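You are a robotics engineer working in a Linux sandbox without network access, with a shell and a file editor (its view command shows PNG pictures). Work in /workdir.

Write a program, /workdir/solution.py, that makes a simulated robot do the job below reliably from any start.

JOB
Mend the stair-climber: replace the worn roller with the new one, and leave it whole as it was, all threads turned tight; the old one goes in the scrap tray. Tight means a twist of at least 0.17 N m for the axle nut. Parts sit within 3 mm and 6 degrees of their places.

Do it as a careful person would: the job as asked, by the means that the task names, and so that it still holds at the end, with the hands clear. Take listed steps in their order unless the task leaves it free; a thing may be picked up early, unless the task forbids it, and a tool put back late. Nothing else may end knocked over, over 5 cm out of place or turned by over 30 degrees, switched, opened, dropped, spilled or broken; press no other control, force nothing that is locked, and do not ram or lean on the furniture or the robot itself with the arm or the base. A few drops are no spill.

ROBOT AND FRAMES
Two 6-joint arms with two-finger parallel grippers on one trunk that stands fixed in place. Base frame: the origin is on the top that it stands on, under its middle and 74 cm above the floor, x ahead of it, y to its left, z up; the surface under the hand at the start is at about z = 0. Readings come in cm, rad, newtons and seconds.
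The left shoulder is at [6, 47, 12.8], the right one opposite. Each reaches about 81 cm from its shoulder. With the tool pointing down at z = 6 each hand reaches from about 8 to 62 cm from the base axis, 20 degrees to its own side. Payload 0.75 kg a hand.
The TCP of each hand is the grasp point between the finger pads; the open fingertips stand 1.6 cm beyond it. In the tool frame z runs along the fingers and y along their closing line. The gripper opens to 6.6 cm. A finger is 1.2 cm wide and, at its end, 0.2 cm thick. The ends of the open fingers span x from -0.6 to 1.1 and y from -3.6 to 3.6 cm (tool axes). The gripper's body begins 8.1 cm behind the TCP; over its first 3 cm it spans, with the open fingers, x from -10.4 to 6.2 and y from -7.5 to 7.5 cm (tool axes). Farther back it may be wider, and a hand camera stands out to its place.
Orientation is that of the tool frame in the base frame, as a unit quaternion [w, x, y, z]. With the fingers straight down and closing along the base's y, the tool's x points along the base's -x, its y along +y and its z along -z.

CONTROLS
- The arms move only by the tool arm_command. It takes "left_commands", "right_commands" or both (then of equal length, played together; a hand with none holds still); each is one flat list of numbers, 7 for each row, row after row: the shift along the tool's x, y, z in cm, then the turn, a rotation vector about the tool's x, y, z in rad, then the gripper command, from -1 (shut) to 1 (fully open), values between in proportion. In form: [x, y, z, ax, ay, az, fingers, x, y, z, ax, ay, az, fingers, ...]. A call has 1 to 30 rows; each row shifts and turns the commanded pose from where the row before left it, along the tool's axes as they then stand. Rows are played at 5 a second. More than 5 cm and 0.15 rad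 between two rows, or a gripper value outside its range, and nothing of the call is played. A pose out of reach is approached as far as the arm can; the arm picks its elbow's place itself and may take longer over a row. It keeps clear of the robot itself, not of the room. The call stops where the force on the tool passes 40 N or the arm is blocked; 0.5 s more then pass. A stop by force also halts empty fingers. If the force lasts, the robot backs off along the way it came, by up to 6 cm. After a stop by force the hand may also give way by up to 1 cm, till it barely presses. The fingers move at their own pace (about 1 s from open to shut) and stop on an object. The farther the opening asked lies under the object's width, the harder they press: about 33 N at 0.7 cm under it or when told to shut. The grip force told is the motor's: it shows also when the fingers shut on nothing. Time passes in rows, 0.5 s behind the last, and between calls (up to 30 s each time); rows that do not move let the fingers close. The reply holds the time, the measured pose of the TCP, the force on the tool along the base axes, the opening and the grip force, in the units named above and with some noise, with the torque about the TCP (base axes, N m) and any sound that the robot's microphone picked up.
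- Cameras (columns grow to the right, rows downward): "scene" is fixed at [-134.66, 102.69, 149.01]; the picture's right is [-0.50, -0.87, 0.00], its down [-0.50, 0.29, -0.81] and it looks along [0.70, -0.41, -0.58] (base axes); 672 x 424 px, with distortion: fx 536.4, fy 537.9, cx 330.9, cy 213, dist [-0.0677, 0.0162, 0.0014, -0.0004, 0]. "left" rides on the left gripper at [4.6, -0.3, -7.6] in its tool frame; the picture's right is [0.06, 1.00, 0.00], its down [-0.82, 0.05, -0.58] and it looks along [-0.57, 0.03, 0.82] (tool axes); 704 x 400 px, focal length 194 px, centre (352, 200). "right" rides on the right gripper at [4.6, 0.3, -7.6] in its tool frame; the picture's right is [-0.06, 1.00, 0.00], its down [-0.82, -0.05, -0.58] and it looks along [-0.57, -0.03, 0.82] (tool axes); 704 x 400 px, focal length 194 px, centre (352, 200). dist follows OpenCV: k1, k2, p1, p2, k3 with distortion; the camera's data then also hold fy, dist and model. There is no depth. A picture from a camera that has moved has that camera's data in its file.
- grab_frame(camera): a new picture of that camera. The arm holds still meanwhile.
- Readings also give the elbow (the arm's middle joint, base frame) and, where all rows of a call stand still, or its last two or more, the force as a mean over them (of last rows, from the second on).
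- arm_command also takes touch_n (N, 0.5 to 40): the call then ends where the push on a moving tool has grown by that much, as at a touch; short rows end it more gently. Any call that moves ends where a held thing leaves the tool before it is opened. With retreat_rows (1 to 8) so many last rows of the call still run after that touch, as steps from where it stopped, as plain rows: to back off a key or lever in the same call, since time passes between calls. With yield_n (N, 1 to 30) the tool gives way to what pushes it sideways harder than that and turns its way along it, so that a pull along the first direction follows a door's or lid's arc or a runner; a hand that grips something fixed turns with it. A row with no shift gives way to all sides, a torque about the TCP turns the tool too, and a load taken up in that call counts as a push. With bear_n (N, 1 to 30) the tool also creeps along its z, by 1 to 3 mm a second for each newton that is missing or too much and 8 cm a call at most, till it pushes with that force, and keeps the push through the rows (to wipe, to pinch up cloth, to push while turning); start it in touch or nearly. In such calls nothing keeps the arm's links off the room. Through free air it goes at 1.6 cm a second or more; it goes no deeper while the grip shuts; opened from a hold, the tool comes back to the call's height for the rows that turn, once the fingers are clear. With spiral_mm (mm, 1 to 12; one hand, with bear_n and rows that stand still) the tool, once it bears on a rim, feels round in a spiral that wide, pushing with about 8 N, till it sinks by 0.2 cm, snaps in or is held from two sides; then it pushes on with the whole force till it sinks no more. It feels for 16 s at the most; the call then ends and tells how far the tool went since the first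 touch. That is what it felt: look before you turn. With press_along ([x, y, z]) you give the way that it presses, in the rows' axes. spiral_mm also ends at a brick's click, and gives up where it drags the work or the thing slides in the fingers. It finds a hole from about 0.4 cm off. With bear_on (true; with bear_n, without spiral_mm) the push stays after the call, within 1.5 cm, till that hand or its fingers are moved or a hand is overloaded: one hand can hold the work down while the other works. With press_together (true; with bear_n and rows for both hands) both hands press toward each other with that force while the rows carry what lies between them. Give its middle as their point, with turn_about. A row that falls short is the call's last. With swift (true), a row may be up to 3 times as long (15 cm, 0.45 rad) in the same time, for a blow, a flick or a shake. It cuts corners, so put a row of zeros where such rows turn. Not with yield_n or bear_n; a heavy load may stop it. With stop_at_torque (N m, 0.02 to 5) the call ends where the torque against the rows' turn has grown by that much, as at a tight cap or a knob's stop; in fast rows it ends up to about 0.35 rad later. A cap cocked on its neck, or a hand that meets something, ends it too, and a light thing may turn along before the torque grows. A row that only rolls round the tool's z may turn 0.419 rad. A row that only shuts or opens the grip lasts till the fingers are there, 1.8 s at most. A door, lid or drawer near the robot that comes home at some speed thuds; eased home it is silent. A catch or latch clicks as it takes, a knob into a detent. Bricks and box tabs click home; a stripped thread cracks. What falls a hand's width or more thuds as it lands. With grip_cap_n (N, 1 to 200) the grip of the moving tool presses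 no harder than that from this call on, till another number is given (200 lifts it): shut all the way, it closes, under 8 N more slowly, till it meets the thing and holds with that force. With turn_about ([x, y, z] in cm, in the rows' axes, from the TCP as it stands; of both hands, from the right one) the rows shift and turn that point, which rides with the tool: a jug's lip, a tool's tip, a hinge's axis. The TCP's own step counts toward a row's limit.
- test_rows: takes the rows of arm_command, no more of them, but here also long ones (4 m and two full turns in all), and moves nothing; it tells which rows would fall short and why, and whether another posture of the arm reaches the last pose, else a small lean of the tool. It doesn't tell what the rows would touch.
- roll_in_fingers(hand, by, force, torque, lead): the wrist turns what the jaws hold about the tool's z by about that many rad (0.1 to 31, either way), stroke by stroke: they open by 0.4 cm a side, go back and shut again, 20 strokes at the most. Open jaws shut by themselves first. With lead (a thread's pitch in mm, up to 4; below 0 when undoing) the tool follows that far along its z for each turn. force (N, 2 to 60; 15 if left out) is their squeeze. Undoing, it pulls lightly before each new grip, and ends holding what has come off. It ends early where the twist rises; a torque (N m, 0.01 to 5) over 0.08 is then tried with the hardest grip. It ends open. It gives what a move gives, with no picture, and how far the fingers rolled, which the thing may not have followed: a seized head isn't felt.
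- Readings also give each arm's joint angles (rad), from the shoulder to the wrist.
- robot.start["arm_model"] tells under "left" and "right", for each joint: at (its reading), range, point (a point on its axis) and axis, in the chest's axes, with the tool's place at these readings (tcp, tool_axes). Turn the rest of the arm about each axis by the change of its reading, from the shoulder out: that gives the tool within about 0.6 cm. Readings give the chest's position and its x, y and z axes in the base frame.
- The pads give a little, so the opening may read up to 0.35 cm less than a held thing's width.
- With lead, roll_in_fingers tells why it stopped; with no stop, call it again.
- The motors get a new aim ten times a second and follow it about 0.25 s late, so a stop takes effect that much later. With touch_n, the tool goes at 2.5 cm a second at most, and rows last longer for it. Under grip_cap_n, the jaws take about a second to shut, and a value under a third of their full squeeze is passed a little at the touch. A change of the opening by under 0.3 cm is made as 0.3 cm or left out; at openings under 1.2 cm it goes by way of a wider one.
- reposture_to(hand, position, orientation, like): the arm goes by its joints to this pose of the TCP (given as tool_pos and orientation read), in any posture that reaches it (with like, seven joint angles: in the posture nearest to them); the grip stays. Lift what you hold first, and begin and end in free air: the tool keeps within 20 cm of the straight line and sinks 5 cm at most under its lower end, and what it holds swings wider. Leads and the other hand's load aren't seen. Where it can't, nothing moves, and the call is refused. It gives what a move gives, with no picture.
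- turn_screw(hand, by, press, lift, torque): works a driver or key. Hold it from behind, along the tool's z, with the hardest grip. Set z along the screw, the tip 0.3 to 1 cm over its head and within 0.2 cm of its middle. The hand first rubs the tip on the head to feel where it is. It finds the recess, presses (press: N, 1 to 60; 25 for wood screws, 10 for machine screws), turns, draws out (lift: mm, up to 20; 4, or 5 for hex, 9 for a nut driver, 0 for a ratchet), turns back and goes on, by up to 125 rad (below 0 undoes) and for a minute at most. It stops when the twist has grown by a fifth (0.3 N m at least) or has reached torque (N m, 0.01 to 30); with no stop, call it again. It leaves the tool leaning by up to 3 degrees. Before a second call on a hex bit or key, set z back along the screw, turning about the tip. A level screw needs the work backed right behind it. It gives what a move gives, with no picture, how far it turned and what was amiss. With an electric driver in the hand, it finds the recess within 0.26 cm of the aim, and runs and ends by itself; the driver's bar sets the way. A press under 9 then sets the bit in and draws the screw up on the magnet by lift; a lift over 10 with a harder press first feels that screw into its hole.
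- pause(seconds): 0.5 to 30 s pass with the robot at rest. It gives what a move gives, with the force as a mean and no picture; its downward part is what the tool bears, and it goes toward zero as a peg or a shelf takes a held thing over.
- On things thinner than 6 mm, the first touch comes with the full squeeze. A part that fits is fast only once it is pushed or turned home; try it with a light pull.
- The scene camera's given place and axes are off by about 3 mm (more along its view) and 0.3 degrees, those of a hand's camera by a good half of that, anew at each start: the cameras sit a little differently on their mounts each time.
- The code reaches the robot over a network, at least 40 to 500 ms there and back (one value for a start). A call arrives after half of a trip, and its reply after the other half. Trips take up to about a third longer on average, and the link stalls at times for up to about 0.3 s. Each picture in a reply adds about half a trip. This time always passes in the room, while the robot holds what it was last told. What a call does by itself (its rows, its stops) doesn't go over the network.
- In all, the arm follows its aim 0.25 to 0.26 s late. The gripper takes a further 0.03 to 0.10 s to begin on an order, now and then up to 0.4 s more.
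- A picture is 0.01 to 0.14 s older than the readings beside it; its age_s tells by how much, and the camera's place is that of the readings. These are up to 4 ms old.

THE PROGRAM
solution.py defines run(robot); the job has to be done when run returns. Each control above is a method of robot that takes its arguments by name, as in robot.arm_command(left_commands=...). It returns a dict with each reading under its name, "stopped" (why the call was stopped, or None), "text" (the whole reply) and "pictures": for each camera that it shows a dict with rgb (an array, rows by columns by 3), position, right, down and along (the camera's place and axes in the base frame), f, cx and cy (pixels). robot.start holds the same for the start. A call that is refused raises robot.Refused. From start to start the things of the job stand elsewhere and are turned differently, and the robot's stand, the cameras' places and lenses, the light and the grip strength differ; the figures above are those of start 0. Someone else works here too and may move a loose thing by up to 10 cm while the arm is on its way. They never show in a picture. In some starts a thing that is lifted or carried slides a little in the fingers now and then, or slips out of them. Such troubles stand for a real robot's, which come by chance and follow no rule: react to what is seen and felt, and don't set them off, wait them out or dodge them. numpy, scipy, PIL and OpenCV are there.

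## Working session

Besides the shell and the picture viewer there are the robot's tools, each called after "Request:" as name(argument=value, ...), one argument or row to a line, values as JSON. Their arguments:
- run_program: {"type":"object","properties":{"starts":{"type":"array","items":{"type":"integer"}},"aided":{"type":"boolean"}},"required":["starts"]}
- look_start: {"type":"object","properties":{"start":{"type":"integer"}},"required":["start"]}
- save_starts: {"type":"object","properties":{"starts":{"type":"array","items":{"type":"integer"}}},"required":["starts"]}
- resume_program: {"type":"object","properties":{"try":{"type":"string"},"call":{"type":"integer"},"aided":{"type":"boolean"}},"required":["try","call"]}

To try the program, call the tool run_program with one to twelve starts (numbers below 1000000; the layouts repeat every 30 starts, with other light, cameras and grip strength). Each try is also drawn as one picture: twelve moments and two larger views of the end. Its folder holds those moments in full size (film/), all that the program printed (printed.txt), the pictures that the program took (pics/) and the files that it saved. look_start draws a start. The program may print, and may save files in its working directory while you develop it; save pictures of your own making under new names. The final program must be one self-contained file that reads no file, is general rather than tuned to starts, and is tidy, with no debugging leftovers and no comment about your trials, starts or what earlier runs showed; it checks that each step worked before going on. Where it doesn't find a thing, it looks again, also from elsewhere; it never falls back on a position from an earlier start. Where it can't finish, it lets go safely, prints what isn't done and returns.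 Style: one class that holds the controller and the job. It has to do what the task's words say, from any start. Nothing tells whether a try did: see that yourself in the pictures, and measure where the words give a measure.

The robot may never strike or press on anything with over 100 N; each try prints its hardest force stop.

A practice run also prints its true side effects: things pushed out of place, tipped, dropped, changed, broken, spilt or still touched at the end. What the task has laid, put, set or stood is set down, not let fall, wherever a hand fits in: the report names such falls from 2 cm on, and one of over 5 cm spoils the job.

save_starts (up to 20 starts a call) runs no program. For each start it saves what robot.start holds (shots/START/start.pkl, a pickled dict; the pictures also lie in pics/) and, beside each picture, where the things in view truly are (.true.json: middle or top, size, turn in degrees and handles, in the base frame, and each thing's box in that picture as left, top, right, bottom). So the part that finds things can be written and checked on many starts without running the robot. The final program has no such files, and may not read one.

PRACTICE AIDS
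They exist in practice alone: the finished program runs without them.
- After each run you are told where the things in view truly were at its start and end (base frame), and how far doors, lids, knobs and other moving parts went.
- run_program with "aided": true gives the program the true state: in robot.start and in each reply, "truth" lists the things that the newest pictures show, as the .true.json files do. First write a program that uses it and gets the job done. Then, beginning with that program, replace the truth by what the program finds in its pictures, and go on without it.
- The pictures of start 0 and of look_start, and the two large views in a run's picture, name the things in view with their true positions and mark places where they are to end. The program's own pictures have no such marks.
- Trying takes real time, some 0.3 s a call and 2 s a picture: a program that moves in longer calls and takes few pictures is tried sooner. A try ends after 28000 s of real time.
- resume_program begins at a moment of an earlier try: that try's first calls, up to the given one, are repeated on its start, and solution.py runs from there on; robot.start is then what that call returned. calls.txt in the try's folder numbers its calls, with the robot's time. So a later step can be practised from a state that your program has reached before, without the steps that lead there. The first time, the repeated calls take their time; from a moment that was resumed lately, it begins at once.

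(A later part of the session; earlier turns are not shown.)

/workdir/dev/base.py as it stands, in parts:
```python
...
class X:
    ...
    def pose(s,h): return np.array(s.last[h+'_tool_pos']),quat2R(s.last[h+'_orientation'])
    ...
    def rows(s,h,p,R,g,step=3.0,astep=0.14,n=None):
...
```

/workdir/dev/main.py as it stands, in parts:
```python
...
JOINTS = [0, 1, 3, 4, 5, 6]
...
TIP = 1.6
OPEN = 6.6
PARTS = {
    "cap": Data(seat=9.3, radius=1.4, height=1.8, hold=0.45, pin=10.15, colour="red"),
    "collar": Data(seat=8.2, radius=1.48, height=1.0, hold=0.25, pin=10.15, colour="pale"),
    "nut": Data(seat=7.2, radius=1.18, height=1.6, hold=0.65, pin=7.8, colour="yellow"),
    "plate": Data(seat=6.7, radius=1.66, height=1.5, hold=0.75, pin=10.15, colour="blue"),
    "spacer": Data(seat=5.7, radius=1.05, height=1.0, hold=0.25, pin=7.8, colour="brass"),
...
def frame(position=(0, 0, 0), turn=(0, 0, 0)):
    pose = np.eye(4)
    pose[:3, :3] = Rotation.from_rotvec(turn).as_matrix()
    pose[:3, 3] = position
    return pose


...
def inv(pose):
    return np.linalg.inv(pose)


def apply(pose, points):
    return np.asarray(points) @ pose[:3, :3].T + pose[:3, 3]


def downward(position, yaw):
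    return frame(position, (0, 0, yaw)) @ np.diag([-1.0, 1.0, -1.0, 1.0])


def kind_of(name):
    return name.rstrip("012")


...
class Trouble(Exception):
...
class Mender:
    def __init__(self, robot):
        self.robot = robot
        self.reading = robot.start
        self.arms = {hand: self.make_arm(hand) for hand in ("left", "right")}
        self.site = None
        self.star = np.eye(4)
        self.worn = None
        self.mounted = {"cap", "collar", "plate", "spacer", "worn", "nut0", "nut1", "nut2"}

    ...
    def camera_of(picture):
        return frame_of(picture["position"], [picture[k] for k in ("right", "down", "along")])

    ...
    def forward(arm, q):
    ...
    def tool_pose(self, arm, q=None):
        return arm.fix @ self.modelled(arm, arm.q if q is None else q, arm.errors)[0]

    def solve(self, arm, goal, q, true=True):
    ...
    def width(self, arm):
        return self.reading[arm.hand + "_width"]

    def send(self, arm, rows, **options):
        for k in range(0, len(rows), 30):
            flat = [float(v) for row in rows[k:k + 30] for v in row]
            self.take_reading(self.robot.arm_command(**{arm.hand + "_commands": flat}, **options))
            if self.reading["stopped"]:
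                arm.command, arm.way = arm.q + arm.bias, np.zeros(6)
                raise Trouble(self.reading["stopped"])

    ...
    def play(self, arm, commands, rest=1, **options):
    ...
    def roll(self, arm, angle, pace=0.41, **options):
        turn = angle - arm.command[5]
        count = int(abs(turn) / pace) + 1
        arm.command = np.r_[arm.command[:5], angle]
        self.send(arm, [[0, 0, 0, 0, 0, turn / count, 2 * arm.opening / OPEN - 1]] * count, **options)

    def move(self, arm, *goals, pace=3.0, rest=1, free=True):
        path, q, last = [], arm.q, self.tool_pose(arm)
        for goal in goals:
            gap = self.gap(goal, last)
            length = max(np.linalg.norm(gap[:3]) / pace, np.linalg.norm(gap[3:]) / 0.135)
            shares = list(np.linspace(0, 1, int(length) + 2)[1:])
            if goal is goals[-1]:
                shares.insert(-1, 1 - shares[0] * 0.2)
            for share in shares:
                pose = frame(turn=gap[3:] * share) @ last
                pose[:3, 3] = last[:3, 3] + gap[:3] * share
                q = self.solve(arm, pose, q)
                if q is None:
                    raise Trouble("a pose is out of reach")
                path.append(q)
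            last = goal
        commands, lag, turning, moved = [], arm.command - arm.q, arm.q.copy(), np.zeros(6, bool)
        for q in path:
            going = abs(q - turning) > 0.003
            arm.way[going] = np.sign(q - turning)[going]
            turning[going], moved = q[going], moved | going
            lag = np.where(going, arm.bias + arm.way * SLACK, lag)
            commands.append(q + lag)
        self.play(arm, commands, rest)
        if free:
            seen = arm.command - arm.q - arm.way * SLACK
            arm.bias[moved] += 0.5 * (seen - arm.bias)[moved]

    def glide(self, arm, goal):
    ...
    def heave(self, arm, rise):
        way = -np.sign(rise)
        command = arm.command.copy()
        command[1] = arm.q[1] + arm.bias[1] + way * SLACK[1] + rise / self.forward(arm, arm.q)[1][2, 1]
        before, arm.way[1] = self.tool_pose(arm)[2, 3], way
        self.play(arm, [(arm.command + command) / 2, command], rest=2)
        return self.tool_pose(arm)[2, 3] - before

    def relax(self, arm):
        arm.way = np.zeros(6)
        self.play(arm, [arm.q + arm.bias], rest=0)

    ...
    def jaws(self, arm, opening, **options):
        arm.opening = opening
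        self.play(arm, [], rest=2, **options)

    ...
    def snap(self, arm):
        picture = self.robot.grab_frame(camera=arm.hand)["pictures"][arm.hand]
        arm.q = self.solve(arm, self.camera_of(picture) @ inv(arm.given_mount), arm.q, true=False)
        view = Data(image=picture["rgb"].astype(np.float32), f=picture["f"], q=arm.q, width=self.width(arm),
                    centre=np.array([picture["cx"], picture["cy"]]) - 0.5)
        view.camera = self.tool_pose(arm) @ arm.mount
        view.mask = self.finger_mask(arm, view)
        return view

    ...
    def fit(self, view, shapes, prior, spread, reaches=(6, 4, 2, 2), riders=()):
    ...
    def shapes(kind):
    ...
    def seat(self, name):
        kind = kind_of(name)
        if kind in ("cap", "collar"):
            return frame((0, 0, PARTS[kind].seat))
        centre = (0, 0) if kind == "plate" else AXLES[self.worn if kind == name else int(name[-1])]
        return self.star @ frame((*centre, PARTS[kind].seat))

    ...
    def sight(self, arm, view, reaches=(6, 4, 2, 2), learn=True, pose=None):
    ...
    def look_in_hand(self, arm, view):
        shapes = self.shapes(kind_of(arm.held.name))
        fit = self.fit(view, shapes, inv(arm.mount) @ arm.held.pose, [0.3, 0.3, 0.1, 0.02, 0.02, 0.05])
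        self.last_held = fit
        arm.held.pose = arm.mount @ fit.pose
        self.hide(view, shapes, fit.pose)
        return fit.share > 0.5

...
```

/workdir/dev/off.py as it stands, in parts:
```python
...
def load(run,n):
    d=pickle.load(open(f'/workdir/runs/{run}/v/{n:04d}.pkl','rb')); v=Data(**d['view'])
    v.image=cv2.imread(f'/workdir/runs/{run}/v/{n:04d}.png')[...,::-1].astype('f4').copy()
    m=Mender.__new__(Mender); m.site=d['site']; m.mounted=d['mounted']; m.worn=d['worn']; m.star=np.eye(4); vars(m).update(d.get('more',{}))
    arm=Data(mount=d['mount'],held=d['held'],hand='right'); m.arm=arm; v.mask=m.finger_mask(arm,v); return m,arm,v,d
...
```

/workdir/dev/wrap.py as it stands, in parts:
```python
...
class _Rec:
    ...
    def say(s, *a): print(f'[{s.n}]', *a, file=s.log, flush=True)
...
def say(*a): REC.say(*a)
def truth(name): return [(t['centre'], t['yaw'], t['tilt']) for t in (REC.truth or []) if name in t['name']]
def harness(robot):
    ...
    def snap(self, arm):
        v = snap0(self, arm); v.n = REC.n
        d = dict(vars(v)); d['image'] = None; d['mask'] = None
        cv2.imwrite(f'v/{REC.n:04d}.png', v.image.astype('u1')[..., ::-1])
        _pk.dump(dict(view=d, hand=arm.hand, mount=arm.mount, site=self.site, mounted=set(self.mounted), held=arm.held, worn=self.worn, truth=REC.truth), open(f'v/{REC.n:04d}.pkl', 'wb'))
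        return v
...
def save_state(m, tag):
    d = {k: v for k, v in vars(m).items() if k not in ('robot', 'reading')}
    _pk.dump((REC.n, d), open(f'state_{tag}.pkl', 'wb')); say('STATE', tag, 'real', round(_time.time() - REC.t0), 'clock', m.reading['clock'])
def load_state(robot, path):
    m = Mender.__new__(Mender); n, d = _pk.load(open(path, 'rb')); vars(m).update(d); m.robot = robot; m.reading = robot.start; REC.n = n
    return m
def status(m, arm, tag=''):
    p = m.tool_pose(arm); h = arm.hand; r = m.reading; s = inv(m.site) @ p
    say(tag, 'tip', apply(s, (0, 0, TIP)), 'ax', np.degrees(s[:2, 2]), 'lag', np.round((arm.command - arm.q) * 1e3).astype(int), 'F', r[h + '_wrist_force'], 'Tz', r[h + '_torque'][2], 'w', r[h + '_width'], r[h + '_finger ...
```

View /workdir/m.png

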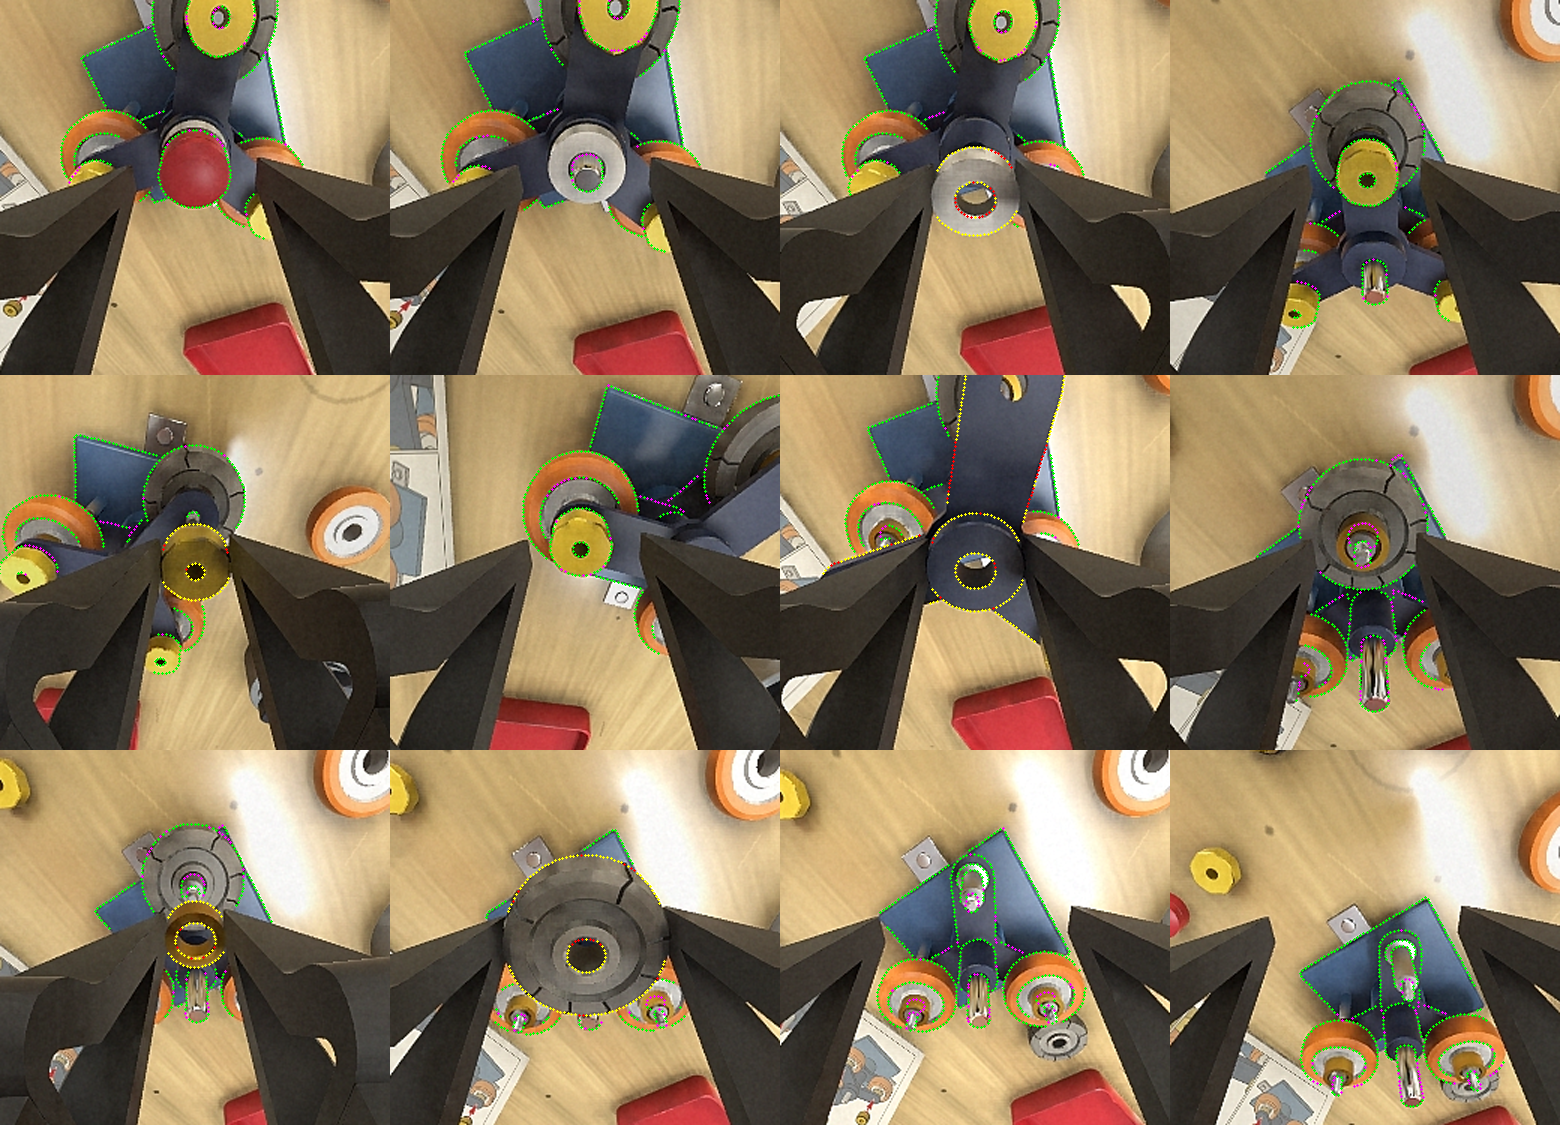

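```bash
cd /workdir && python3 - <<'E'
s=open('dev/wrap.py').read()
s=s.replace("truth=REC.truth), open","truth=REC.truth, more=dict(star=self.star)), open")
s=s.replace("vars(m).update(d); m.robot","m.star = np.eye(4); vars(m).update(d); m.robot")
open('dev/wrap.py','w').write(s)
E
cat > dev/ex.py <<'E'
rad=np.radians
def tipz(m,R): return apply(m.tool_pose(R),(0,0,TIP))[2]
def pick(m,R,name,pose,yaw):
    P=PARTS[kind_of(name)]; R.fix=np.eye(4); m.jaws(R,min(OPEN,2*P.radius+1.5))
    def goal(): return downward(pose[:3,3]+(0,0,P.hold+TIP),rad(yaw))
    top=goal(); top[2,3]=14.5
    m.move(R,top,frame((0,0,P.height+1.5))@goal(),rest=2); v=m.snap(R)
    f=m.fit(v,m.shapes(kind_of(name)),inv(v.camera)@pose,[1,1,0.15,0.01,0.01,0.1],(14,10,6,4,2,2)); pose=v.camera@f.pose; say('loose',name,round(f.share,2),pose[:3,3])
    m.move(R,frame((0,0,0.9))@goal(),pace=0.6); m.glide(R,goal()); v=m.snap(R)
    f=m.fit(v,m.shapes(kind_of(name)),inv(v.camera)@pose,[.3,.3,0.1,0.01,0.01,0.05]); pose=v.camera@f.pose; say('near',round(f.share,2),(inv(m.tool_pose(R))@pose)[:3,3])
    m.jaws(R,0); R.held=Data(name=name,pose=inv(m.tool_pose(R))@pose); R.held.pose[1,3]=0
    up=m.tool_pose(R); up[2,3]=6; m.move(R,up,pace=0.8); v=m.snap(R); ok=m.look_in_hand(R,v); say('in hand',ok,round(m.last_held.share,2),R.held.pose[:3,3],np.degrees(R.held.pose[:2,2]),m.width(R))
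    up[2,3]=14.5; m.move(R,up)
def part(m,R,name):
    return inv(m.site@m.seat(name))@m.tool_pose(R)@R.held.pose
def pstat(m,R,name,tag):
    p=part(m,R,name); r=m.reading
    say(tag,'part mm',p[:3,3]*10,'tilt',np.degrees(p[:2,2]),'lag',np.round((R.command-R.q)*1e3).astype(int),'F',r['right_wrist_force'],'Tz',r['right_torque'][2],'w',r['right_width'])
def look(m,R,learn=False):
    v=m.snap(R); a=m.look_in_hand(R,v); b=m.sight(R,v,learn=learn); say('   look',a,round(m.last_held.share,2),R.held.pose[:3,3],b,round(m.last_fit.share,2),m.last_fit.count,R.fix[:3,3])
def aim(m,R,name,h,yaw,off=(0,0)):
    s=m.site@m.seat(name)@frame((*off,h))
    if kind_of(name)=='plate': return s@inv(R.held.pose)
    g=downward((0,0,0),rad(yaw))@R.held.pose
    return frame(s[:3,3],(0,0,np.arctan2(g[1,0],g[0,0])))@inv(R.held.pose)
E
cat > dev/e7.py <<'E'
def run(robot):
    robot=harness(robot); m=load_state(robot,'/workdir/runs/012_start0/state_nut2.pkl'); R=m.arms['right']
    name='nut2'; P=PARTS['nut']; gap=P.pin-P.seat
    pick(m,R,name,frame((21.4,-24.0,0)),60)
    yaw=165
    g=aim(m,R,name,gap+1.0,yaw); top=g.copy(); top[2,3]=14.5; m.move(R,top,g,rest=2); look(m,R,True); pstat(m,R,name,'hover')
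    save_state(m,'hover')
    for off in ((0,0),(0.1,0),(0,0.17),(-0.25,0),(0,0)):
        say('=== offset',off)
        m.move(R,aim(m,R,name,gap+0.8,yaw,off),pace=0.6); m.glide(R,aim(m,R,name,gap+0.25,yaw,off)); look(m,R); pstat(m,R,name,'near')
        for i in range(4):
            d=m.heave(R,-0.35); pstat(m,R,name,f'lower {d:.2f}')
            if d>-0.12: break
        look(m,R); pstat(m,R,name,'contact'); say(truth('nut')[2])
        j=R.command[5]
        for k in range(3):
            m.roll(R,R.command[5]+1.17); m.jaws(R,0); pstat(m,R,name,'turned')
        m.snap(R); say(truth('nut')[2])
        z=tipz(m,R)
        for k in range(3):
            d=m.heave(R,0.35*(k+1)); pstat(m,R,name,f'pull {d:.2f}')
            if tipz(m,R)>z+0.4: break
        m.snap(R); say(truth('nut')[2])
        if tipz(m,R)<z+0.4:
            m.relax(R); m.heave(R,0.3); m.roll(R,j-0.8); m.jaws(R,0); pstat(m,R,name,'undone')
            for k in range(3):
                d=m.heave(R,0.35*(k+1)); pstat(m,R,name,f'pull {d:.2f}')
                if tipz(m,R)>z+0.4: break
            m.snap(R); say(truth('nut')[2])
            if tipz(m,R)<z+0.4: return
        m.move(R,frame((0,0,1.0))@m.tool_pose(R),pace=0.6); m.roll(R,j); m.jaws(R,0); look(m,R)
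E
cat dev/main.py dev/wrap.py dev/ex.py dev/e7.py > solution.py
```

```text
(no output)
```

Request:
resume_program(
  try="012_start0",
  call=155,
  aided=true,
)

```text
start 0: the program crashed; ended at 340 s after 108 calls; force stops 0; side effects: none; picture: runs/013_start0/film.png
truly, at the start (base frame, cm): inner star plate middle [17.8, -10.0, 5.4], turned -90.0 degrees; trolley roller middle [21.7, -10.0, 4.7], turned -90.0 degrees; trolley roller middle [13.9, -5.5, 4.7], turned -90.0 degrees; roller middle [2.6, -14.3, 1.0], turned -66.0 degrees; outer star plate middle [17.8, -10.0, 7.5], turned -90.0 degrees; axle nut middle [21.7, -10.0, 8.0], turned -90.0 degrees; axle nut middle [13.9, -5.5, 8.0], turned -90.0 degrees; hub cap middle [16.5, -10.0, 10.2], turned -90.0 degrees; worn roller middle [13.9, -14.5, 4.7], turned -90.0 degrees; scrap top [19.5, 19.9, 0.4], turned -85.0 degrees; climber leaflet middle [40.4, -21.1, 13.3], turned -85.0 degrees; scrap tray middle [19.5, 19.9, 1.5], turned -85.0 degrees
truly, at the end (base frame, cm): inner star plate middle [17.9, -10.0, 5.4], turned -89.0 degrees; trolley roller middle [21.8, -10.0, 4.7], turned -91.0 degrees; trolley roller middle [13.9, -5.6, 4.7], turned -90.0 degrees; brass spacer middle [14.0, -5.6, 6.2], turned -84.0 degrees; roller middle [2.6, -14.3, 1.0], turned -66.0 degrees; brass spacer middle [14.1, -14.6, 6.2], turned -90.0 degrees; outer star plate middle [17.9, -10.0, 7.5], turned -89.0 degrees; hub collar middle [26.4, -30.0, 0.5], turned -105.0 degrees; axle nut middle [21.8, -10.0, 8.0], turned -89.0 degrees; axle nut middle [13.9, -5.6, 8.0], turned -89.0 degrees; axle nut middle [14.0, -14.6, 8.6], turned 107.0 degrees; worn roller middle [14.0,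 -14.6, 4.7], turned -89.0 degrees; scrap top [19.5, 19.9, 0.4], turned -85.0 degrees; climber leaflet middle [40.4, -21.1, 13.3], turned -85.0 degrees; scrap tray middle [19.5, 19.9, 1.5], turned -85.0 degrees
Traceback (most recent call last):
  File "solution.py", line 627, in run
    m.roll(R,R.command[5]+1.17); m.jaws(R,0); pstat(m,R,name,'turned')
    ~~~~~~^^^^^^^^^^^^^^^^^^^^^
  File "solution.py", line 213, in roll
    self.send(arm, [[0, 0, 0, 0, 0, turn / count, 2 * arm.opening / OPEN - 1]] * count, **options)
    ~~~~~~~~~^^^^^^^^^^^^^^^^^^^^^^^^^^^^^^^^^^^^^^^^^^^^^^^^^^^^^^^^^^^^^^^^^^^^^^^^^^^^^^^^^^^^^
  File "solution.py", line 191, in send
    raise Trouble(self.reading["stopped"])
<run_path>.Trouble: stopped in row 3 (right hand): the held thing left the tool; the commanded pose is now the measured one
```

```bash
cd /workdir && cut -c1-200 runs/013_start0/log.txt
```

```text
[158] loose nut2 1.0 [ 21.39 -24.14  -0.08]
[163] near 0.8 [-0.13  0.04  2.18]
[166] in hand True 0.81 [-0.17 -0.01  2.09] [ 0.02 -0.06] 2.37
[169]    look True 0.89 [-0.15 -0.01  2.07] True 0.73 277 [-0.08  0.16  0.19]
[169] hover part mm [-3.05 -1.48 14.17] tilt [0.53 0.03] lag [ 1  9 -2 11 -3 -8] F [0.0, 0.6, 4.0] Tz -0.03 w 2.37
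[169] STATE hover real 20 clock 233.5
[169] === offset (0, 0)
[174]    look True 0.89 [-0.16 -0.01  2.07] True 0.74 291 [-0.01  0.23  0.02]
[174] near part mm [ 0.73 -2.94  6.57] tilt [0.01 0.5 ] lag [ 1  8 -8 16  5 -5] F [-0.7, 1.1, 3.9] Tz 0.02 w 2.37
[175] lower -0.14 part mm [-0.13 -1.99  5.14] tilt [0.11 0.49] lag [-1 15 -8 14  9 -6] F [-1.6, -2.2, 8.3] Tz 0.0 w 2.37
[176] lower -0.01 part mm [-0.13 -2.04  5.06] tilt [0.11 0.51] lag [-1 19 -8 14  9 -6] F [-1.0, -3.7, 9.0] Tz 0.02 w 2.37
[177]    look True 0.89 [-0.16 -0.01  2.08] True 0.72 280 [-0.02  0.18  0.14]
[177] contact part mm [ 0.32 -3.15  4.97] tilt [0.68 0.63] lag [ 1 18 -9 14  5 -5] F [-1.0, -3.7, 9.0] Tz 0.02 w 2.37
[177] ([14.0, -14.9, 8.6], 163.0, 1)
[179] turned part mm [ 0.07 -0.37  4.96] tilt [ 0.15 -0.04] lag [-3 16 -6 10  6 -7] F [-2.3, -3.3, 8.4] Tz -0.02 w 2.37
[181] turned part mm [-0.44 -0.23  4.7 ] tilt [-0.22  0.26] lag [-5 15 -5  2  8  3] F [-3.7, -3.3, 5.3] Tz 0.06 w 2.37
[183] turned part mm [-0.07 -0.03  4.41] tilt [-0.26  0.72] lag [-6 13 -5  3 16  0] F [-1.7, 4.8, 3.4] Tz 0.0 w 2.37
[184] ([14.1, -14.7, 8.5], -39.0, 0)
[185] pull -0.01 part mm [-0.02 -0.03  4.41] tilt [-0.27  0.72] lag [ -6 -32  -4   3  16  -3] F [2.4, 19.1, -5.3] Tz -0.04 w 2.37
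[186] pull 0.05 part mm [ 0.13 -0.06  4.87] tilt [-0.35  0.58] lag [ -6 -41  -6   4  18  -5] F [3.1, 22.7, -10.3] Tz 0.05 w 2.37
[187] pull 0.09 part mm [0.42 0.09 5.8 ] tilt [-0.36  0.21] lag [ -4 -49  -8   2  22   2] F [4.3, 26.0, -14.6] Tz 0.03 w 2.37
[188] ([14.1, -14.7, 8.6], -39.0, 0)
[192] undone part mm [-0.65  0.63  7.72] tilt [ 0.43 -0.48] lag [ -1 -24  -8  15   9 -11] F [2.1, 7.5, -2.7] Tz 0.0 w 2.37
[193] pull 0.32 part mm [-1.01  0.95 10.89] tilt [ 0.39 -1.02] lag [ -1 -22  -9  13   9  -8] F [1.2, 6.5, -3.0] Tz 0.03 w 2.37
[194] ([13.9, -14.7, 9.1], -153.0, 2)
[198]    look True 0.9 [-0.17  0.01  2.06] True 0.78 293 [0.1  0.38 0.08]
[198] === offset (0.1, 0)
[203]    look True 0.91 [-0.18 -0.    2.08] True 0.79 310 [0.06 0.32 0.03]
[203] near part mm [ 1.25 -2.23  7.  ] tilt [0.37 0.4 ] lag [ 2  8 -6 10  1 -7] F [0.8, 1.5, 4.2] Tz 0.02 w 2.37
[204] lower -0.12 part mm [ 0.89 -0.58  5.84] tilt [0.37 0.21] lag [ 0 14 -6  9  7 -8] F [0.7, -0.5, 9.6] Tz 0.0 w 2.37
[205]    look True 0.89 [-0.18 -0.01  2.09] True 0.73 287 [-0.03  0.19  0.12]
[205] contact part mm [ 1.48 -2.08  5.93] tilt [0.73 0.51] lag [ 2 15 -7 10  3 -7] F [0.7, -0.5, 9.6] Tz 0.0 w 2.37
[205] ([14.1, -14.9, 8.6], 161.0, 2)
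[207] turned part mm [0.56 0.79 5.12] tilt [0.02 0.13] lag [-5 11 -6  8  6 -7] F [-2.1, -3.8, 5.0] Tz 0.03 w 2.34
[209] turned part mm [0.11 0.54 5.12] tilt [-0.23  0.67] lag [-7 11 -5  0  5 -3] F [-3.4, -3.2, 6.1] Tz 0.03 w 2.34
[211] turned part mm [0.07 1.28 4.93] tilt [-0.03  0.86] lag [-8 10 -5 -1 17  1] F [-3.4, 1.1, 2.6] Tz 0.07 w 2.34
[212] ([14.1, -14.7, 8.5], -42.0, 1)
[213] pull 0.03 part mm [0.11 1.27 5.01] tilt [-0.01  0.85] lag [ -8 -32  -5  -2  17  -2] F [0.7, 18.5, -8.6] Tz 0.04 w 2.34
[214] pull 0.02 part mm [0.17 1.37 5.23] tilt [0.   0.78] lag [ -8 -43  -5  -2  17  -1] F [2.0, 20.6, -10.7] Tz 0.04 w 2.34
[215] pull 0.03 part mm [0.53 1.34 5.54] tilt [-0.03  0.66] lag [ -7 -53  -6  -2  19  -3] F [3.1, 23.4, -14.3] Tz 0.08 w 2.34
[216] ([14.1, -14.7, 8.6], -42.0, 0)
[220] undone part mm [-1.92  1.84  8.39] tilt [ 0.92 -0.44] lag [  0 -23 -10  13  10 -12] F [2.0, 5.5, -4.2] Tz -0.06 w 2.34
[221] pull 0.28 part mm [-2.65  1.03 11.18] tilt [ 1.03 -0.59] lag [  0 -25  -9  10   3   0] F [1.1, 5.6, -3.6] Tz -0.01 w 2.34
[222] ([13.7, -14.8, 9.1], -155.0, 1)
[226]    look True 0.88 [-0.19  0.    2.08] True 0.77 294 [0.02 0.23 0.24]
[226] === offset (0, 0.17)
[231]    look True 0.93 [-0.2  -0.01  2.11] True 0.74 288 [-0.02  0.21  0.21]
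[231] near part mm [-0.18 -0.21  8.82] tilt [-0.03  0.38] lag [ 3  7 -4 13  1 -4] F [-0.1, 1.3, 2.3] Tz 0.02 w 2.34
[232] lower -0.30 part mm [0.07 1.85 5.84] tilt [-0.11  0.27] lag [ 2  7 -4 14 12 -6] F [-1.3, -3.9, 1.6] Tz 0.04 w 2.34
[233] lower 0.00 part mm [0.1  1.85 5.84] tilt [-0.09  0.27] lag [ 3 16 -4 14 12 -6] F [0.3, -3.1, 7.4] Tz 0.01 w 2.34
[234]    look True 0.92 [-0.21 -0.    2.12] True 0.7 273 [0.11 0.36 0.19]
[234] contact part mm [0.45 0.25 4.63] tilt [0.04 0.01] lag [ 5 17 -6 15  8 -5] F [0.3, -3.1, 7.4] Tz 0.01 w 2.34
[234] ([13.9, -14.6, 8.6], 158.0, 0)
[236] turned part mm [-0.95  2.12  3.68] tilt [-0.74 -0.11] lag [-1 12 -3  7  2 -3] F [-4.1, -7.5, 5.6] Tz 0.04 w 2.34
[238] turned part mm [-1.2   2.44  3.81] tilt [-1.42  0.58] lag [-4 12 -3  1  5 -4] F [-3.1, -5.4, 7.4] Tz 0.0 w 2.34
[240] turned part mm [0.53 1.13 3.52] tilt [-1.31  1.62] lag [-4 11 -3  7 11 -4] F [-0.7, 0.7, 6.1] Tz -0.01 w 2.34
[241] ([14.0, -14.7, 8.5], -46.0, 1)
[242] pull 0.05 part mm [0.8  0.99 3.91] tilt [-1.28  1.56] lag [ -2 -33  -3   6  11  -5] F [1.4, 13.3, -6.3] Tz -0.01 w 2.31
[243] pull 0.14 part mm [1.14 1.01 5.32] tilt [-1.37  1.33] lag [ -2 -41  -3   7  11  -1] F [2.1, 12.9, -10.8] Tz 0.03 w 2.31
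[244] pull 0.71 part mm [ 2.28  1.18 12.37] tilt [-1.9   0.34] lag [ -2 -36  -3  12   9  -6] F [2.8, 10.1, -6.0] Tz 0.01 w 2.34
[245] ([14.2, -14.7, 9.3], -46.0, 1)
[249]    look True 0.9 [-0.19  0.01  2.16] False 0.3 119 [0.11 0.36 0.19]
[249] === offset (-0.25, 0)
[256]    look True 0.92 [-0.19 -0.01  2.22] True 0.65 252 [-0.25 -0.21 -0.41]
[256] near part mm [-0.02 -0.88  3.57] tilt [-0.28 -0.13] lag [ 13  17  15  34  42 -11] F [10.9, 15.2, 4.2] Tz 0.01 w 2.34
[257] lower -0.05 part mm [-0.61  0.9   3.11] tilt [-0.31 -0.31] lag [ 10  12  17  34  46 -13] F [11.5, 15.9, 1.3] Tz -0.02 w 2.34
[258]    look True 0.97 [-0.21 -0.01  2.26] True 0.69 265 [-0.13 -0.06 -0.31]
[258] contact part mm [-0.43 -1.12  2.9 ] tilt [-0.53 -0.72] lag [ 12  12  16  34  41 -12] F [11.5, 15.9, 1.3] Tz -0.02 w 2.34
[258] ([13.8, -14.6, 8.9], 153.0, 2)
[260] turned part mm [-0.59 -0.5   1.62] tilt [-1.87 -0.96] lag [11  8 16 28 35 -6] F [10.3, 15.6, 0.5] Tz -0.03 w 2.31
[262] turned part mm [-0.48 -1.8   0.82] tilt [-2.88  0.49] lag [ 8  7 14 22 35 -2] F [8.7, 17.8, 3.9] Tz 0.08 w 2.34
[263]   ! arm_command {} stopped in row 3 (right hand): the held thing left the tool; the commanded pose is now the measured one ['stopped in row 3 (right hand): the held thing left the tool; the comm
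```

```bash
cd /workdir && ls runs/013_start0 runs/013_start0/pics | head -30; tail -5 runs/013_start0/calls.txt | cut -c1-400; cat runs/013_start0/pics/$(ls runs/013_start0/pics | grep json | tail -1); echo; cat start0/pics/000_right.json; python3 - <<'E'
import pickle,numpy as np
s=pickle.load(open('/workdir/shots/0/start.pkl','rb'))
print({k:v for k,v in s['pictures']['right'].items() if k!='rgb'}); print(s['arm_model']['right']); print(s['right_tool_pos'],s['right_orientation'],s['right_joint angles'])
E
```

```text
runs/013_start0:
calls.txt
film
film.png
log.txt
pics
printed.txt
solution.py
state_hover.pkl
v

runs/013_start0/pics:
189_right.json
189_right.png
195_right.json
195_right.png
198_right.json
198_right.png
202_right.json
202_right.png
207_right.json
207_right.png
210_right.json
210_right.png
218_right.json
218_right.png
222_right.json
222_right.png
229_right.json
229_right.png
259 334.5 s arm_command
260 335.6 s arm_command
261 336.8 s arm_command
262 337.9 s arm_command
263 339.8 s arm_command
{"position": [18.61, -16.17, 18.33], "right": [-0.2803, -0.9592, 0.0369], "down": [-0.8025, 0.2553, 0.5392], "along": [-0.5266, 0.1216, -0.8414], "f": 193.6, "cx": 352.0, "cy": 200.0, "age_s": 0.041}
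{"position": [30.54, -30.51, 33.96], "right": [0.0599, 0.9982, -0.0068], "down": [0.8205, -0.0453, 0.5699], "along": [0.5686, -0.0398, -0.8216], "f": 193.6, "cx": 352.0, "cy": 200.0, "age_s": 0.03}{'position': array([ 30.54, -30.51,  33.96]), 'right': array([ 0.0599,  0.9982, -0.0068]), 'down': array([ 0.8205, -0.0453,  0.5699]), 'along': array([ 0.5686, -0.0398, -0.8216]), 'f': 193.6, 'cx': 352.0, 'cy': 200.0, 'age_s': 0.03}
{'at': [0.50911, -0.07557, 0.0, 1.54427, -0.00017, 1.68162, 0.50929], 'range': [[-3.05433, 3.05433], [-1.81514, 1.22173], [0.0, 0.0], [0.03491, 3.10669], [-3.05433, 3.05433], [-1.8326, 2.19911], [-3.05433, 3.05433]], 'point': [[6.0, -47.0, -4.8], [6.0, -47.0, 0.0], [6.0, -47.0, 0.0], [9.21, -45.21, 30.37], [26.58, -35.51, 32.41], [35.26, -30.66, 33.42], [35.19, -30.71, 22.95]], 'axis': [[0.0, 0.0, 1.0], [-0.4874, 0.8732, 0.0], [0.0, 0.0, 0.0], [-0.4874, 0.8732, 0.0], [0.8686, 0.4849, 0.1019], [-0.4874, 0.8732, -0.0002], [-0.0075, -0.0044, -1.0]], 'slides': [False, False, False, False, False, False, False], 'tcp': [35.12, -30.75, 13.45], 'tool_axes': [[-1.0, 0.0009, 0.0067], [0.0009, 1.0, -0.0045], [-0.0067, -0.0044, -1.0]]}
[35.1, -30.77, 26.25] [-0.003, 0.001, 1.0, -0.002] [0.51, -0.075, 0.0, 1.545, 0.0, 1.681, 0.51]
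```

```bash
cd /workdir && cat > dev/e8.py <<'E'
def run(robot):
    robot=harness(robot); m=Mender(robot); R=m.arms['right']; m.site=np.eye(4)
    np.set_printoptions(precision=3)
    def rd(tag):
        r=m.reading; q=np.array(r['right_joint angles'])[JOINTS]
        say(tag,'told',np.array(r['right_tool_pos']),'FKraw',m.forward(R,q)[0][:3,3],'fused',m.forward(R,R.q)[0][:3,3],'dq',np.round((R.q-q)*1e3,1)); return q
    for p,y in (((19,-22,27),55),((14,-14,14),60),((14,-14,14),165),((14,-14,14),-30),((25,-5,14),74),((10,-28,5),74)):
        m.move(R,downward(p,rad(y)),rest=2); rd('moved')
        for k in range(2):
            m.snap(R); pq=R.q.copy()
            m.play(R,[],rest=2); q=rd('still'); say('   picture',m.forward(R,pq)[0][:3,3],np.round((pq-q)*1e3,1))
    say(m.reading['text'])
E
cat dev/main.py dev/wrap.py dev/ex.py dev/e8.py > solution.py
```

```text
(no output)
```

Request:
run_program(
  starts=[0],
)

```text
start 0: the program ran to its end; ended at 40 s after 31 calls; force stops 0; side effects: none; picture: runs/014_start0/film.png
truly, at the start (base frame, cm): inner star plate middle [17.8, -10.0, 5.4], turned -90.0 degrees; trolley roller middle [21.7, -10.0, 4.7], turned -90.0 degrees; trolley roller middle [13.9, -5.5, 4.7], turned -90.0 degrees; roller middle [2.6, -14.3, 1.0], turned -66.0 degrees; outer star plate middle [17.8, -10.0, 7.5], turned -90.0 degrees; axle nut middle [21.7, -10.0, 8.0], turned -90.0 degrees; axle nut middle [13.9, -5.5, 8.0], turned -90.0 degrees; hub cap middle [16.5, -10.0, 10.2], turned -90.0 degrees; worn roller middle [13.9, -14.5, 4.7], turned -90.0 degrees; scrap top [19.5, 19.9, 0.4], turned -85.0 degrees; climber leaflet middle [40.4, -21.1, 13.3], turned -85.0 degrees; scrap tray middle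 [19.5, 19.9, 1.5], turned -85.0 degrees
truly, at the end (base frame, cm): inner star plate middle [17.8, -10.0, 5.4], turned -90.0 degrees; trolley roller middle [21.7, -10.0, 4.7], turned -90.0 degrees; trolley roller middle [13.9, -5.5, 4.7], turned -90.0 degrees; brass spacer middle [13.9, -5.5, 6.2], turned -90.0 degrees; roller middle [2.6, -14.3, 1.0], turned -66.0 degrees; brass spacer middle [13.9, -14.5, 6.2], turned -90.0 degrees; outer star plate middle [17.8, -10.0, 7.5], turned -90.0 degrees; hub collar middle [16.5, -10.0, 8.7], turned -90.0 degrees; axle nut middle [21.7, -10.0, 8.0], turned -90.0 degrees; axle nut middle [13.9, -5.5, 8.0], turned -90.0 degrees; axle nut middle [13.9, -14.5, 8.0], turned -90.0 degrees; hub cap middle [16.5, -10.0, 10.2], turned -90.0 degrees; worn roller middle [13.9, -14.5, 4.7], turned -90.0 degrees; scrap top [19.5, 19.9, 0.4], turned -85.0 degrees; scrap tray middle [19.5, 19.9, 1.5], turned -85.0 degrees; climber leaflet middle [40.4, -21.1, 13.3], turned -85.0 degrees
```

```bash
cd /workdir && cut -c1-200 runs/014_start0/log.txt
```

```text
[1] moved told [ 18.9  -22.15  26.71] FKraw [ 18.895 -22.228  26.717] fused [ 18.901 -22.164  26.716] dq [ 0.6  0.9 -0.8  0.4 -1.7  0.3]
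[3] still told [ 18.89 -22.17  26.71] FKraw [ 18.845 -22.202  26.717] fused [ 18.885 -22.175  26.717] dq [-0.8  0.5 -0.4 -0.1 -1.4  0.6]
[3]    picture [ 18.859 -22.236  26.707] [-1.6 -0.8  1.1  0.9 -0.2  0.1]
[5] still told [ 18.88 -22.18  26.71] FKraw [ 18.839 -22.214  26.745] fused [ 18.87 -22.19  26.71] dq [-0.4  1.6 -0.3 -0.4 -0.4 -0.1]
[5]    picture [ 18.848 -22.248  26.706] [-1.4 -0.1  1.4  0.8  0.   0.1]
[6] moved told [ 14.15 -14.05  13.85] FKraw [ 14.162 -14.059  13.908] fused [ 14.146 -14.061  13.852] dq [ 0.3  1.6  0.1  0.2  0.2 -0.5]
[8] still told [ 14.14 -14.06  13.81] FKraw [ 14.148 -14.114  13.784] fused [ 14.138 -14.07   13.808] dq [ 0.5  0.2 -1.1  0.3 -0.4 -0.4]
[8]    picture [ 14.125 -14.106  13.821] [-0.4 -1.1  0.1  2.  -0.3 -0.3]
[10] still told [ 14.16 -14.07  13.8 ] FKraw [ 14.148 -14.114  13.784] fused [ 14.155 -14.078  13.8  ] dq [ 0.   0.3 -0.9  0.1 -0.5 -0.6]
[10]    picture [ 14.113 -14.122  13.787] [-0.2 -0.8  0.9  2.  -0.5 -0.3]
[11] moved told [ 13.97 -13.98  13.71] FKraw [ 13.995 -14.006  13.697] fused [ 13.97  -13.986  13.707] dq [ 0.5  0.1 -0.5  0.6  0.1 -0.3]
[13] still told [ 13.98 -13.98  13.74] FKraw [ 13.995 -14.006  13.697] fused [ 13.979 -13.98   13.737] dq [ 0.3 -0.7 -0.6  0.6 -0.2 -0.4]
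[13]    picture [ 14.012 -14.122  13.678] [-1.5 -0.8  1.7  0.4  3.  -1.3]
[15] still told [ 13.98 -13.98  13.76] FKraw [ 13.995 -14.008  13.765] fused [ 13.978 -13.986  13.76 ] dq [ 0.3  0.5 -0.4  0.6 -0.2 -0.4]
[15]    picture [ 14.024 -14.127  13.697] [-1.8  0.5  1.8  0.3  2.9 -1.6]
[16] moved told [ 13.9  -13.92  13.79] FKraw [ 13.912 -13.925  13.742] fused [ 13.896 -13.92   13.78 ] dq [ 0.4 -0.6 -0.6  0.1  0.8 -1. ]
[18] still told [ 13.89 -13.93  13.79] FKraw [ 13.912 -13.927  13.81 ] fused [ 13.89  -13.935  13.787] dq [ 0.3  0.6  0.   0.5  0.6 -0.1]
[18]    picture [ 14.    -13.983  13.775] [-1.4  1.7 -0.7 -2.7  2.9  1. ]
[20] still told [ 13.88 -13.95  13.8 ] FKraw [ 13.912 -13.927  13.81 ] fused [ 13.882 -13.95   13.795] dq [ 0.4  0.2  0.3  0.5  1.  -0.1]
[20]    picture [ 13.992 -13.992  13.784] [-1.2  1.1 -0.4 -2.7  2.9  0.9]
[22] moved told [ 25.12 -22.83  12.96] FKraw [ 25.126 -22.875  12.947] fused [ 25.119 -22.838  12.959] dq [ 0.6  0.2 -0.7  0.5 -0.2 -0.1]
[24] still told [ 25.11 -22.85  12.96] FKraw [ 25.126 -22.875  12.947] fused [ 25.111 -22.853  12.958] dq [ 0.5 -0.1 -0.3  0.5  0.  -0.1]
[24]    picture [ 25.062 -22.869  12.926] [ 1.  -0.7  1.5  1.2 -0.5  0.8]
[26] still told [ 25.1  -22.85  12.95] FKraw [ 25.087 -22.922  12.922] fused [ 25.096 -22.862  12.949] dq [ 0.7  0.3 -1.3  0.5 -0.6 -0.1]
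[26]    picture [ 25.052 -22.89   12.926] [ 0.7 -0.4  0.3  1.3 -0.6  0.8]
[27] moved told [ 8.16 -9.73  7.93] FKraw [ 8.19  -9.757  7.911] fused [ 8.162 -9.736  7.928] dq [ 0.3 -0.  -0.6  0.9  0.   0.1]
[29] still told [ 8.16 -9.69  7.94] FKraw [ 8.191 -9.724  7.938] fused [ 8.162 -9.701  7.938] dq [ 0.4  0.5 -0.8  0.9  0.1  0.1]
[29]    picture [ 8.145 -9.791  7.898] [-0.1 -0.2  1.7  2.6  0.7  0.3]
[31] still told [ 8.15 -9.67  7.93] FKraw [ 8.191 -9.724  7.938] fused [ 8.157 -9.683  7.933] dq [ 0.8  0.8 -1.   0.3 -0.5  0.4]
[31]    picture [ 8.144 -9.752  7.911] [-0.   0.2  0.7  2.6  0.3  0.1]
[31] clock: 39.5
left_tool_pos: [39.68, 47.08, 25.72]
left_orientation: [-0.005, 0.0, 1.0, 0.0]
left_wrist_force: [0.1, -0.2, 0.6]
left_mean force: [0.21, -0.1, 0.09]
left_torque: [0.04, 0.06, 0.0]
left_width: 6.6
left_finger_force: 0.0
left_joint angles: [-0.003, -0.065, 0.0, 1.55, 0.0, 1.667, -0.003]
left_elbow: [10.0, 47.0, 43.11]
right_tool_pos: [8.15, -9.67, 7.93]
right_orientation: [0.01, -0.455, 0.891, -0.002]
right_wrist_force: [-0.6, -8.0, 1.8]
right_mean force: [-0.21, -7.57, 0.67]
right_torque: [-0.22, 0.02, -0.02]
right_width: 6.6
right_finger_force: 0.1
right_joint angles: [1.522, 0.155, 0.0, 1.887, -0.021, 1.094, 0.586]
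right_elbow: [6.47, -36.5, 41.5]
right joints allow a turn about the tool's z of: [2.443, -3.491]
chest position: [0.0, -0.02, 12.8]
chest axes: [[1.0, 0.0, 0.0], [0.0, 1.0, 0.0], [0.0, 0.0, 1.0]]
```

```bash
cd /workdir
python3 - <<'E'
s=open('dev/main.py').read()
a=s.index('    def move('); b=s.index('        commands, lag, turning')
s=s[:a]+'''    def route(self, arm, q, goal, pace):
        start = self.tool_pose(arm, q)
        gap = self.gap(goal, start)
        angle = np.linalg.norm(gap[3:])
        for turn in [gap[3:]] + [gap[3:] * (1 - 2 * np.pi / max(angle, 1))] * int(angle > 1):
            count = int(max(np.linalg.norm(gap[:3]) / pace, np.linalg.norm(turn) / 0.135)) + 1
            path = [q]
            for share in np.r_[np.arange(1, count), count - 0.2, count] / count:
                pose = frame(turn=turn * share) @ start
                pose[:3, 3] = start[:3, 3] + gap[:3] * share
                path.append(self.solve(arm, pose, path[-1]))
                if path[-1] is None or (abs(path[-1] - arm.limits.mean(1)) > np.ptp(arm.limits, axis=1) / 2 - 0.04).any():
                    break
            else:
                return path[1:]
        return None

    def move(self, arm, *goals, pace=3.0, rest=1, free=True):
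        path = [arm.q]
        for goal in goals:
            leg = self.route(arm, path[-1], goal, pace)
            if leg is None:
                raise Trouble("a pose is out of reach")
            path += leg
        path = path[1:]
'''+s[b:]
s=s.replace('''        if free:
            seen''','''        if np.linalg.norm(self.gap(goals[-1], self.tool_pose(arm)) * ([1] * 3 + [15] * 3)) > 3:
            raise Trouble("the hand hasn't followed")
        if free:
            seen''')
s=s.replace('''        picture = self.robot.grab_frame(camera=arm.hand)["pictures"][arm.hand]
        arm.q = self.solve(arm, self.camera_of(picture) @ inv(arm.given_mount), arm.q, true=False)
''','''        if not self.rested:
            self.play(arm, [])
        picture = self.robot.grab_frame(camera=arm.hand)["pictures"][arm.hand]
''')
s=s.replace('''    def send(self, arm, rows, **options):
''','''    def send(self, arm, rows, **options):
        self.rested = not any(rows[-1][:6])
''')
s=s.replace("        self.site = None\n","        self.rested = True\n        self.site = None\n")
open('dev/main.py','w').write(s)
s=open('dev/wrap.py').read()
s=s.replace("m.star = np.eye(4);","m.star = np.eye(4); m.rested = True;")
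open('dev/wrap.py','w').write(s)
E
cat > dev/e7.py <<'E'
def run(robot):
    robot=harness(robot); m=load_state(robot,'/workdir/runs/013_start0/state_hover.pkl'); R=m.arms['right']
    name='nut2'; P=PARTS['nut']; gap=P.pin-P.seat; yaw=165
    look(m,R)
    m.move(R,aim(m,R,name,gap+0.8,yaw),pace=0.6); m.glide(R,aim(m,R,name,gap+0.25,yaw)); look(m,R); pstat(m,R,name,'near')
    for i in range(4):
        d=m.heave(R,-0.35); pstat(m,R,name,f'lower {d:.2f}')
        if d>-0.12: break
    look(m,R); pstat(m,R,name,'contact')
    lo,hi=R.command[5],2.9; total=0; done=False
    while not done:
        if total+hi-lo<31:
            m.roll(R,hi); total+=hi-lo; status(m,R,f'turned {total:.1f}')
        else:
            T=[]
            while R.command[5]<hi-0.1:
                m.roll(R,R.command[5]+0.1); total+=0.1; T.append((round(total,1),m.reading['right_torque'][2],round((R.command[5]-R.q[5])*1e3)))
                if R.command[5]-R.q[5]>0.02: done=True; break
            say(T); status(m,R,'slow')
        if total<6: m.play(R,[]); m.relax(R)
        m.snap(R); say(truth('nut')[2])
        if done or total>50: break
        m.jaws(R,3.4); m.roll(R,lo); m.jaws(R,0)
    save_state(m,'snug')
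    for k in range(70):
        m.roll(R,R.command[5]+0.02); m.play(R,[],rest=2); say(round(R.command[5],3),round(R.q[5],3),m.reading['right_torque'][2],m.width(R))
        if k%8==7: m.snap(R); say(truth('nut')[2],truth('inner'))
        if R.command[5]>3.0: break
E
cat dev/main.py dev/wrap.py dev/ex.py dev/e7.py > solution.py
```

```text
(no output)
```

Request:
resume_program(
  try="013_start0",
  call=169,
  aided=true,
)

```text
start 0: the program ran to its end; ended at 515 s after 275 calls; force stops 0; side effects: tw nut2 is still touched; picture: runs/015_start0/film.png
truly, at the start (base frame, cm): inner star plate middle [17.8, -10.0, 5.4], turned -90.0 degrees; trolley roller middle [21.7, -10.0, 4.7], turned -90.0 degrees; trolley roller middle [13.9, -5.5, 4.7], turned -90.0 degrees; roller middle [2.6, -14.3, 1.0], turned -66.0 degrees; outer star plate middle [17.8, -10.0, 7.5], turned -90.0 degrees; axle nut middle [21.7, -10.0, 8.0], turned -90.0 degrees; axle nut middle [13.9, -5.5, 8.0], turned -90.0 degrees; hub cap middle [16.5, -10.0, 10.2], turned -90.0 degrees; worn roller middle [13.9, -14.5, 4.7], turned -90.0 degrees; scrap top [19.5, 19.9, 0.4], turned -85.0 degrees; climber leaflet middle [40.4, -21.1, 13.3], turned -85.0 degrees; scrap tray middle [19.5, 19.9, 1.5], turned -85.0 degrees
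truly, at the end (base frame, cm): inner star plate middle [17.8, -10.0, 5.5], turned -88.0 degrees; trolley roller middle [21.7, -9.8, 4.7], turned -87.0 degrees; trolley roller middle [13.6, -5.7, 4.8], turned -88.0 degrees; roller middle [2.6, -14.3, 1.0], turned -66.0 degrees; outer star plate middle [17.8, -10.0, 7.6], turned -87.0 degrees; axle nut middle [21.7, -9.9, 8.1], turned -87.0 degrees; axle nut middle [13.7, -5.7, 8.1], turned -87.0 degrees; axle nut middle [14.1, -14.7, 8.1], turned -24.0 degrees; worn roller middle [14.2, -14.7, 4.7], turned -89.0 degrees; scrap top [19.5, 19.9, 0.4], turned -85.0 degrees; climber leaflet middle [40.4, -21.1, 13.3], turned -85.0 degrees; scrap tray middle [19.5, 19.9, 1.5], turned -85.0 degrees
```

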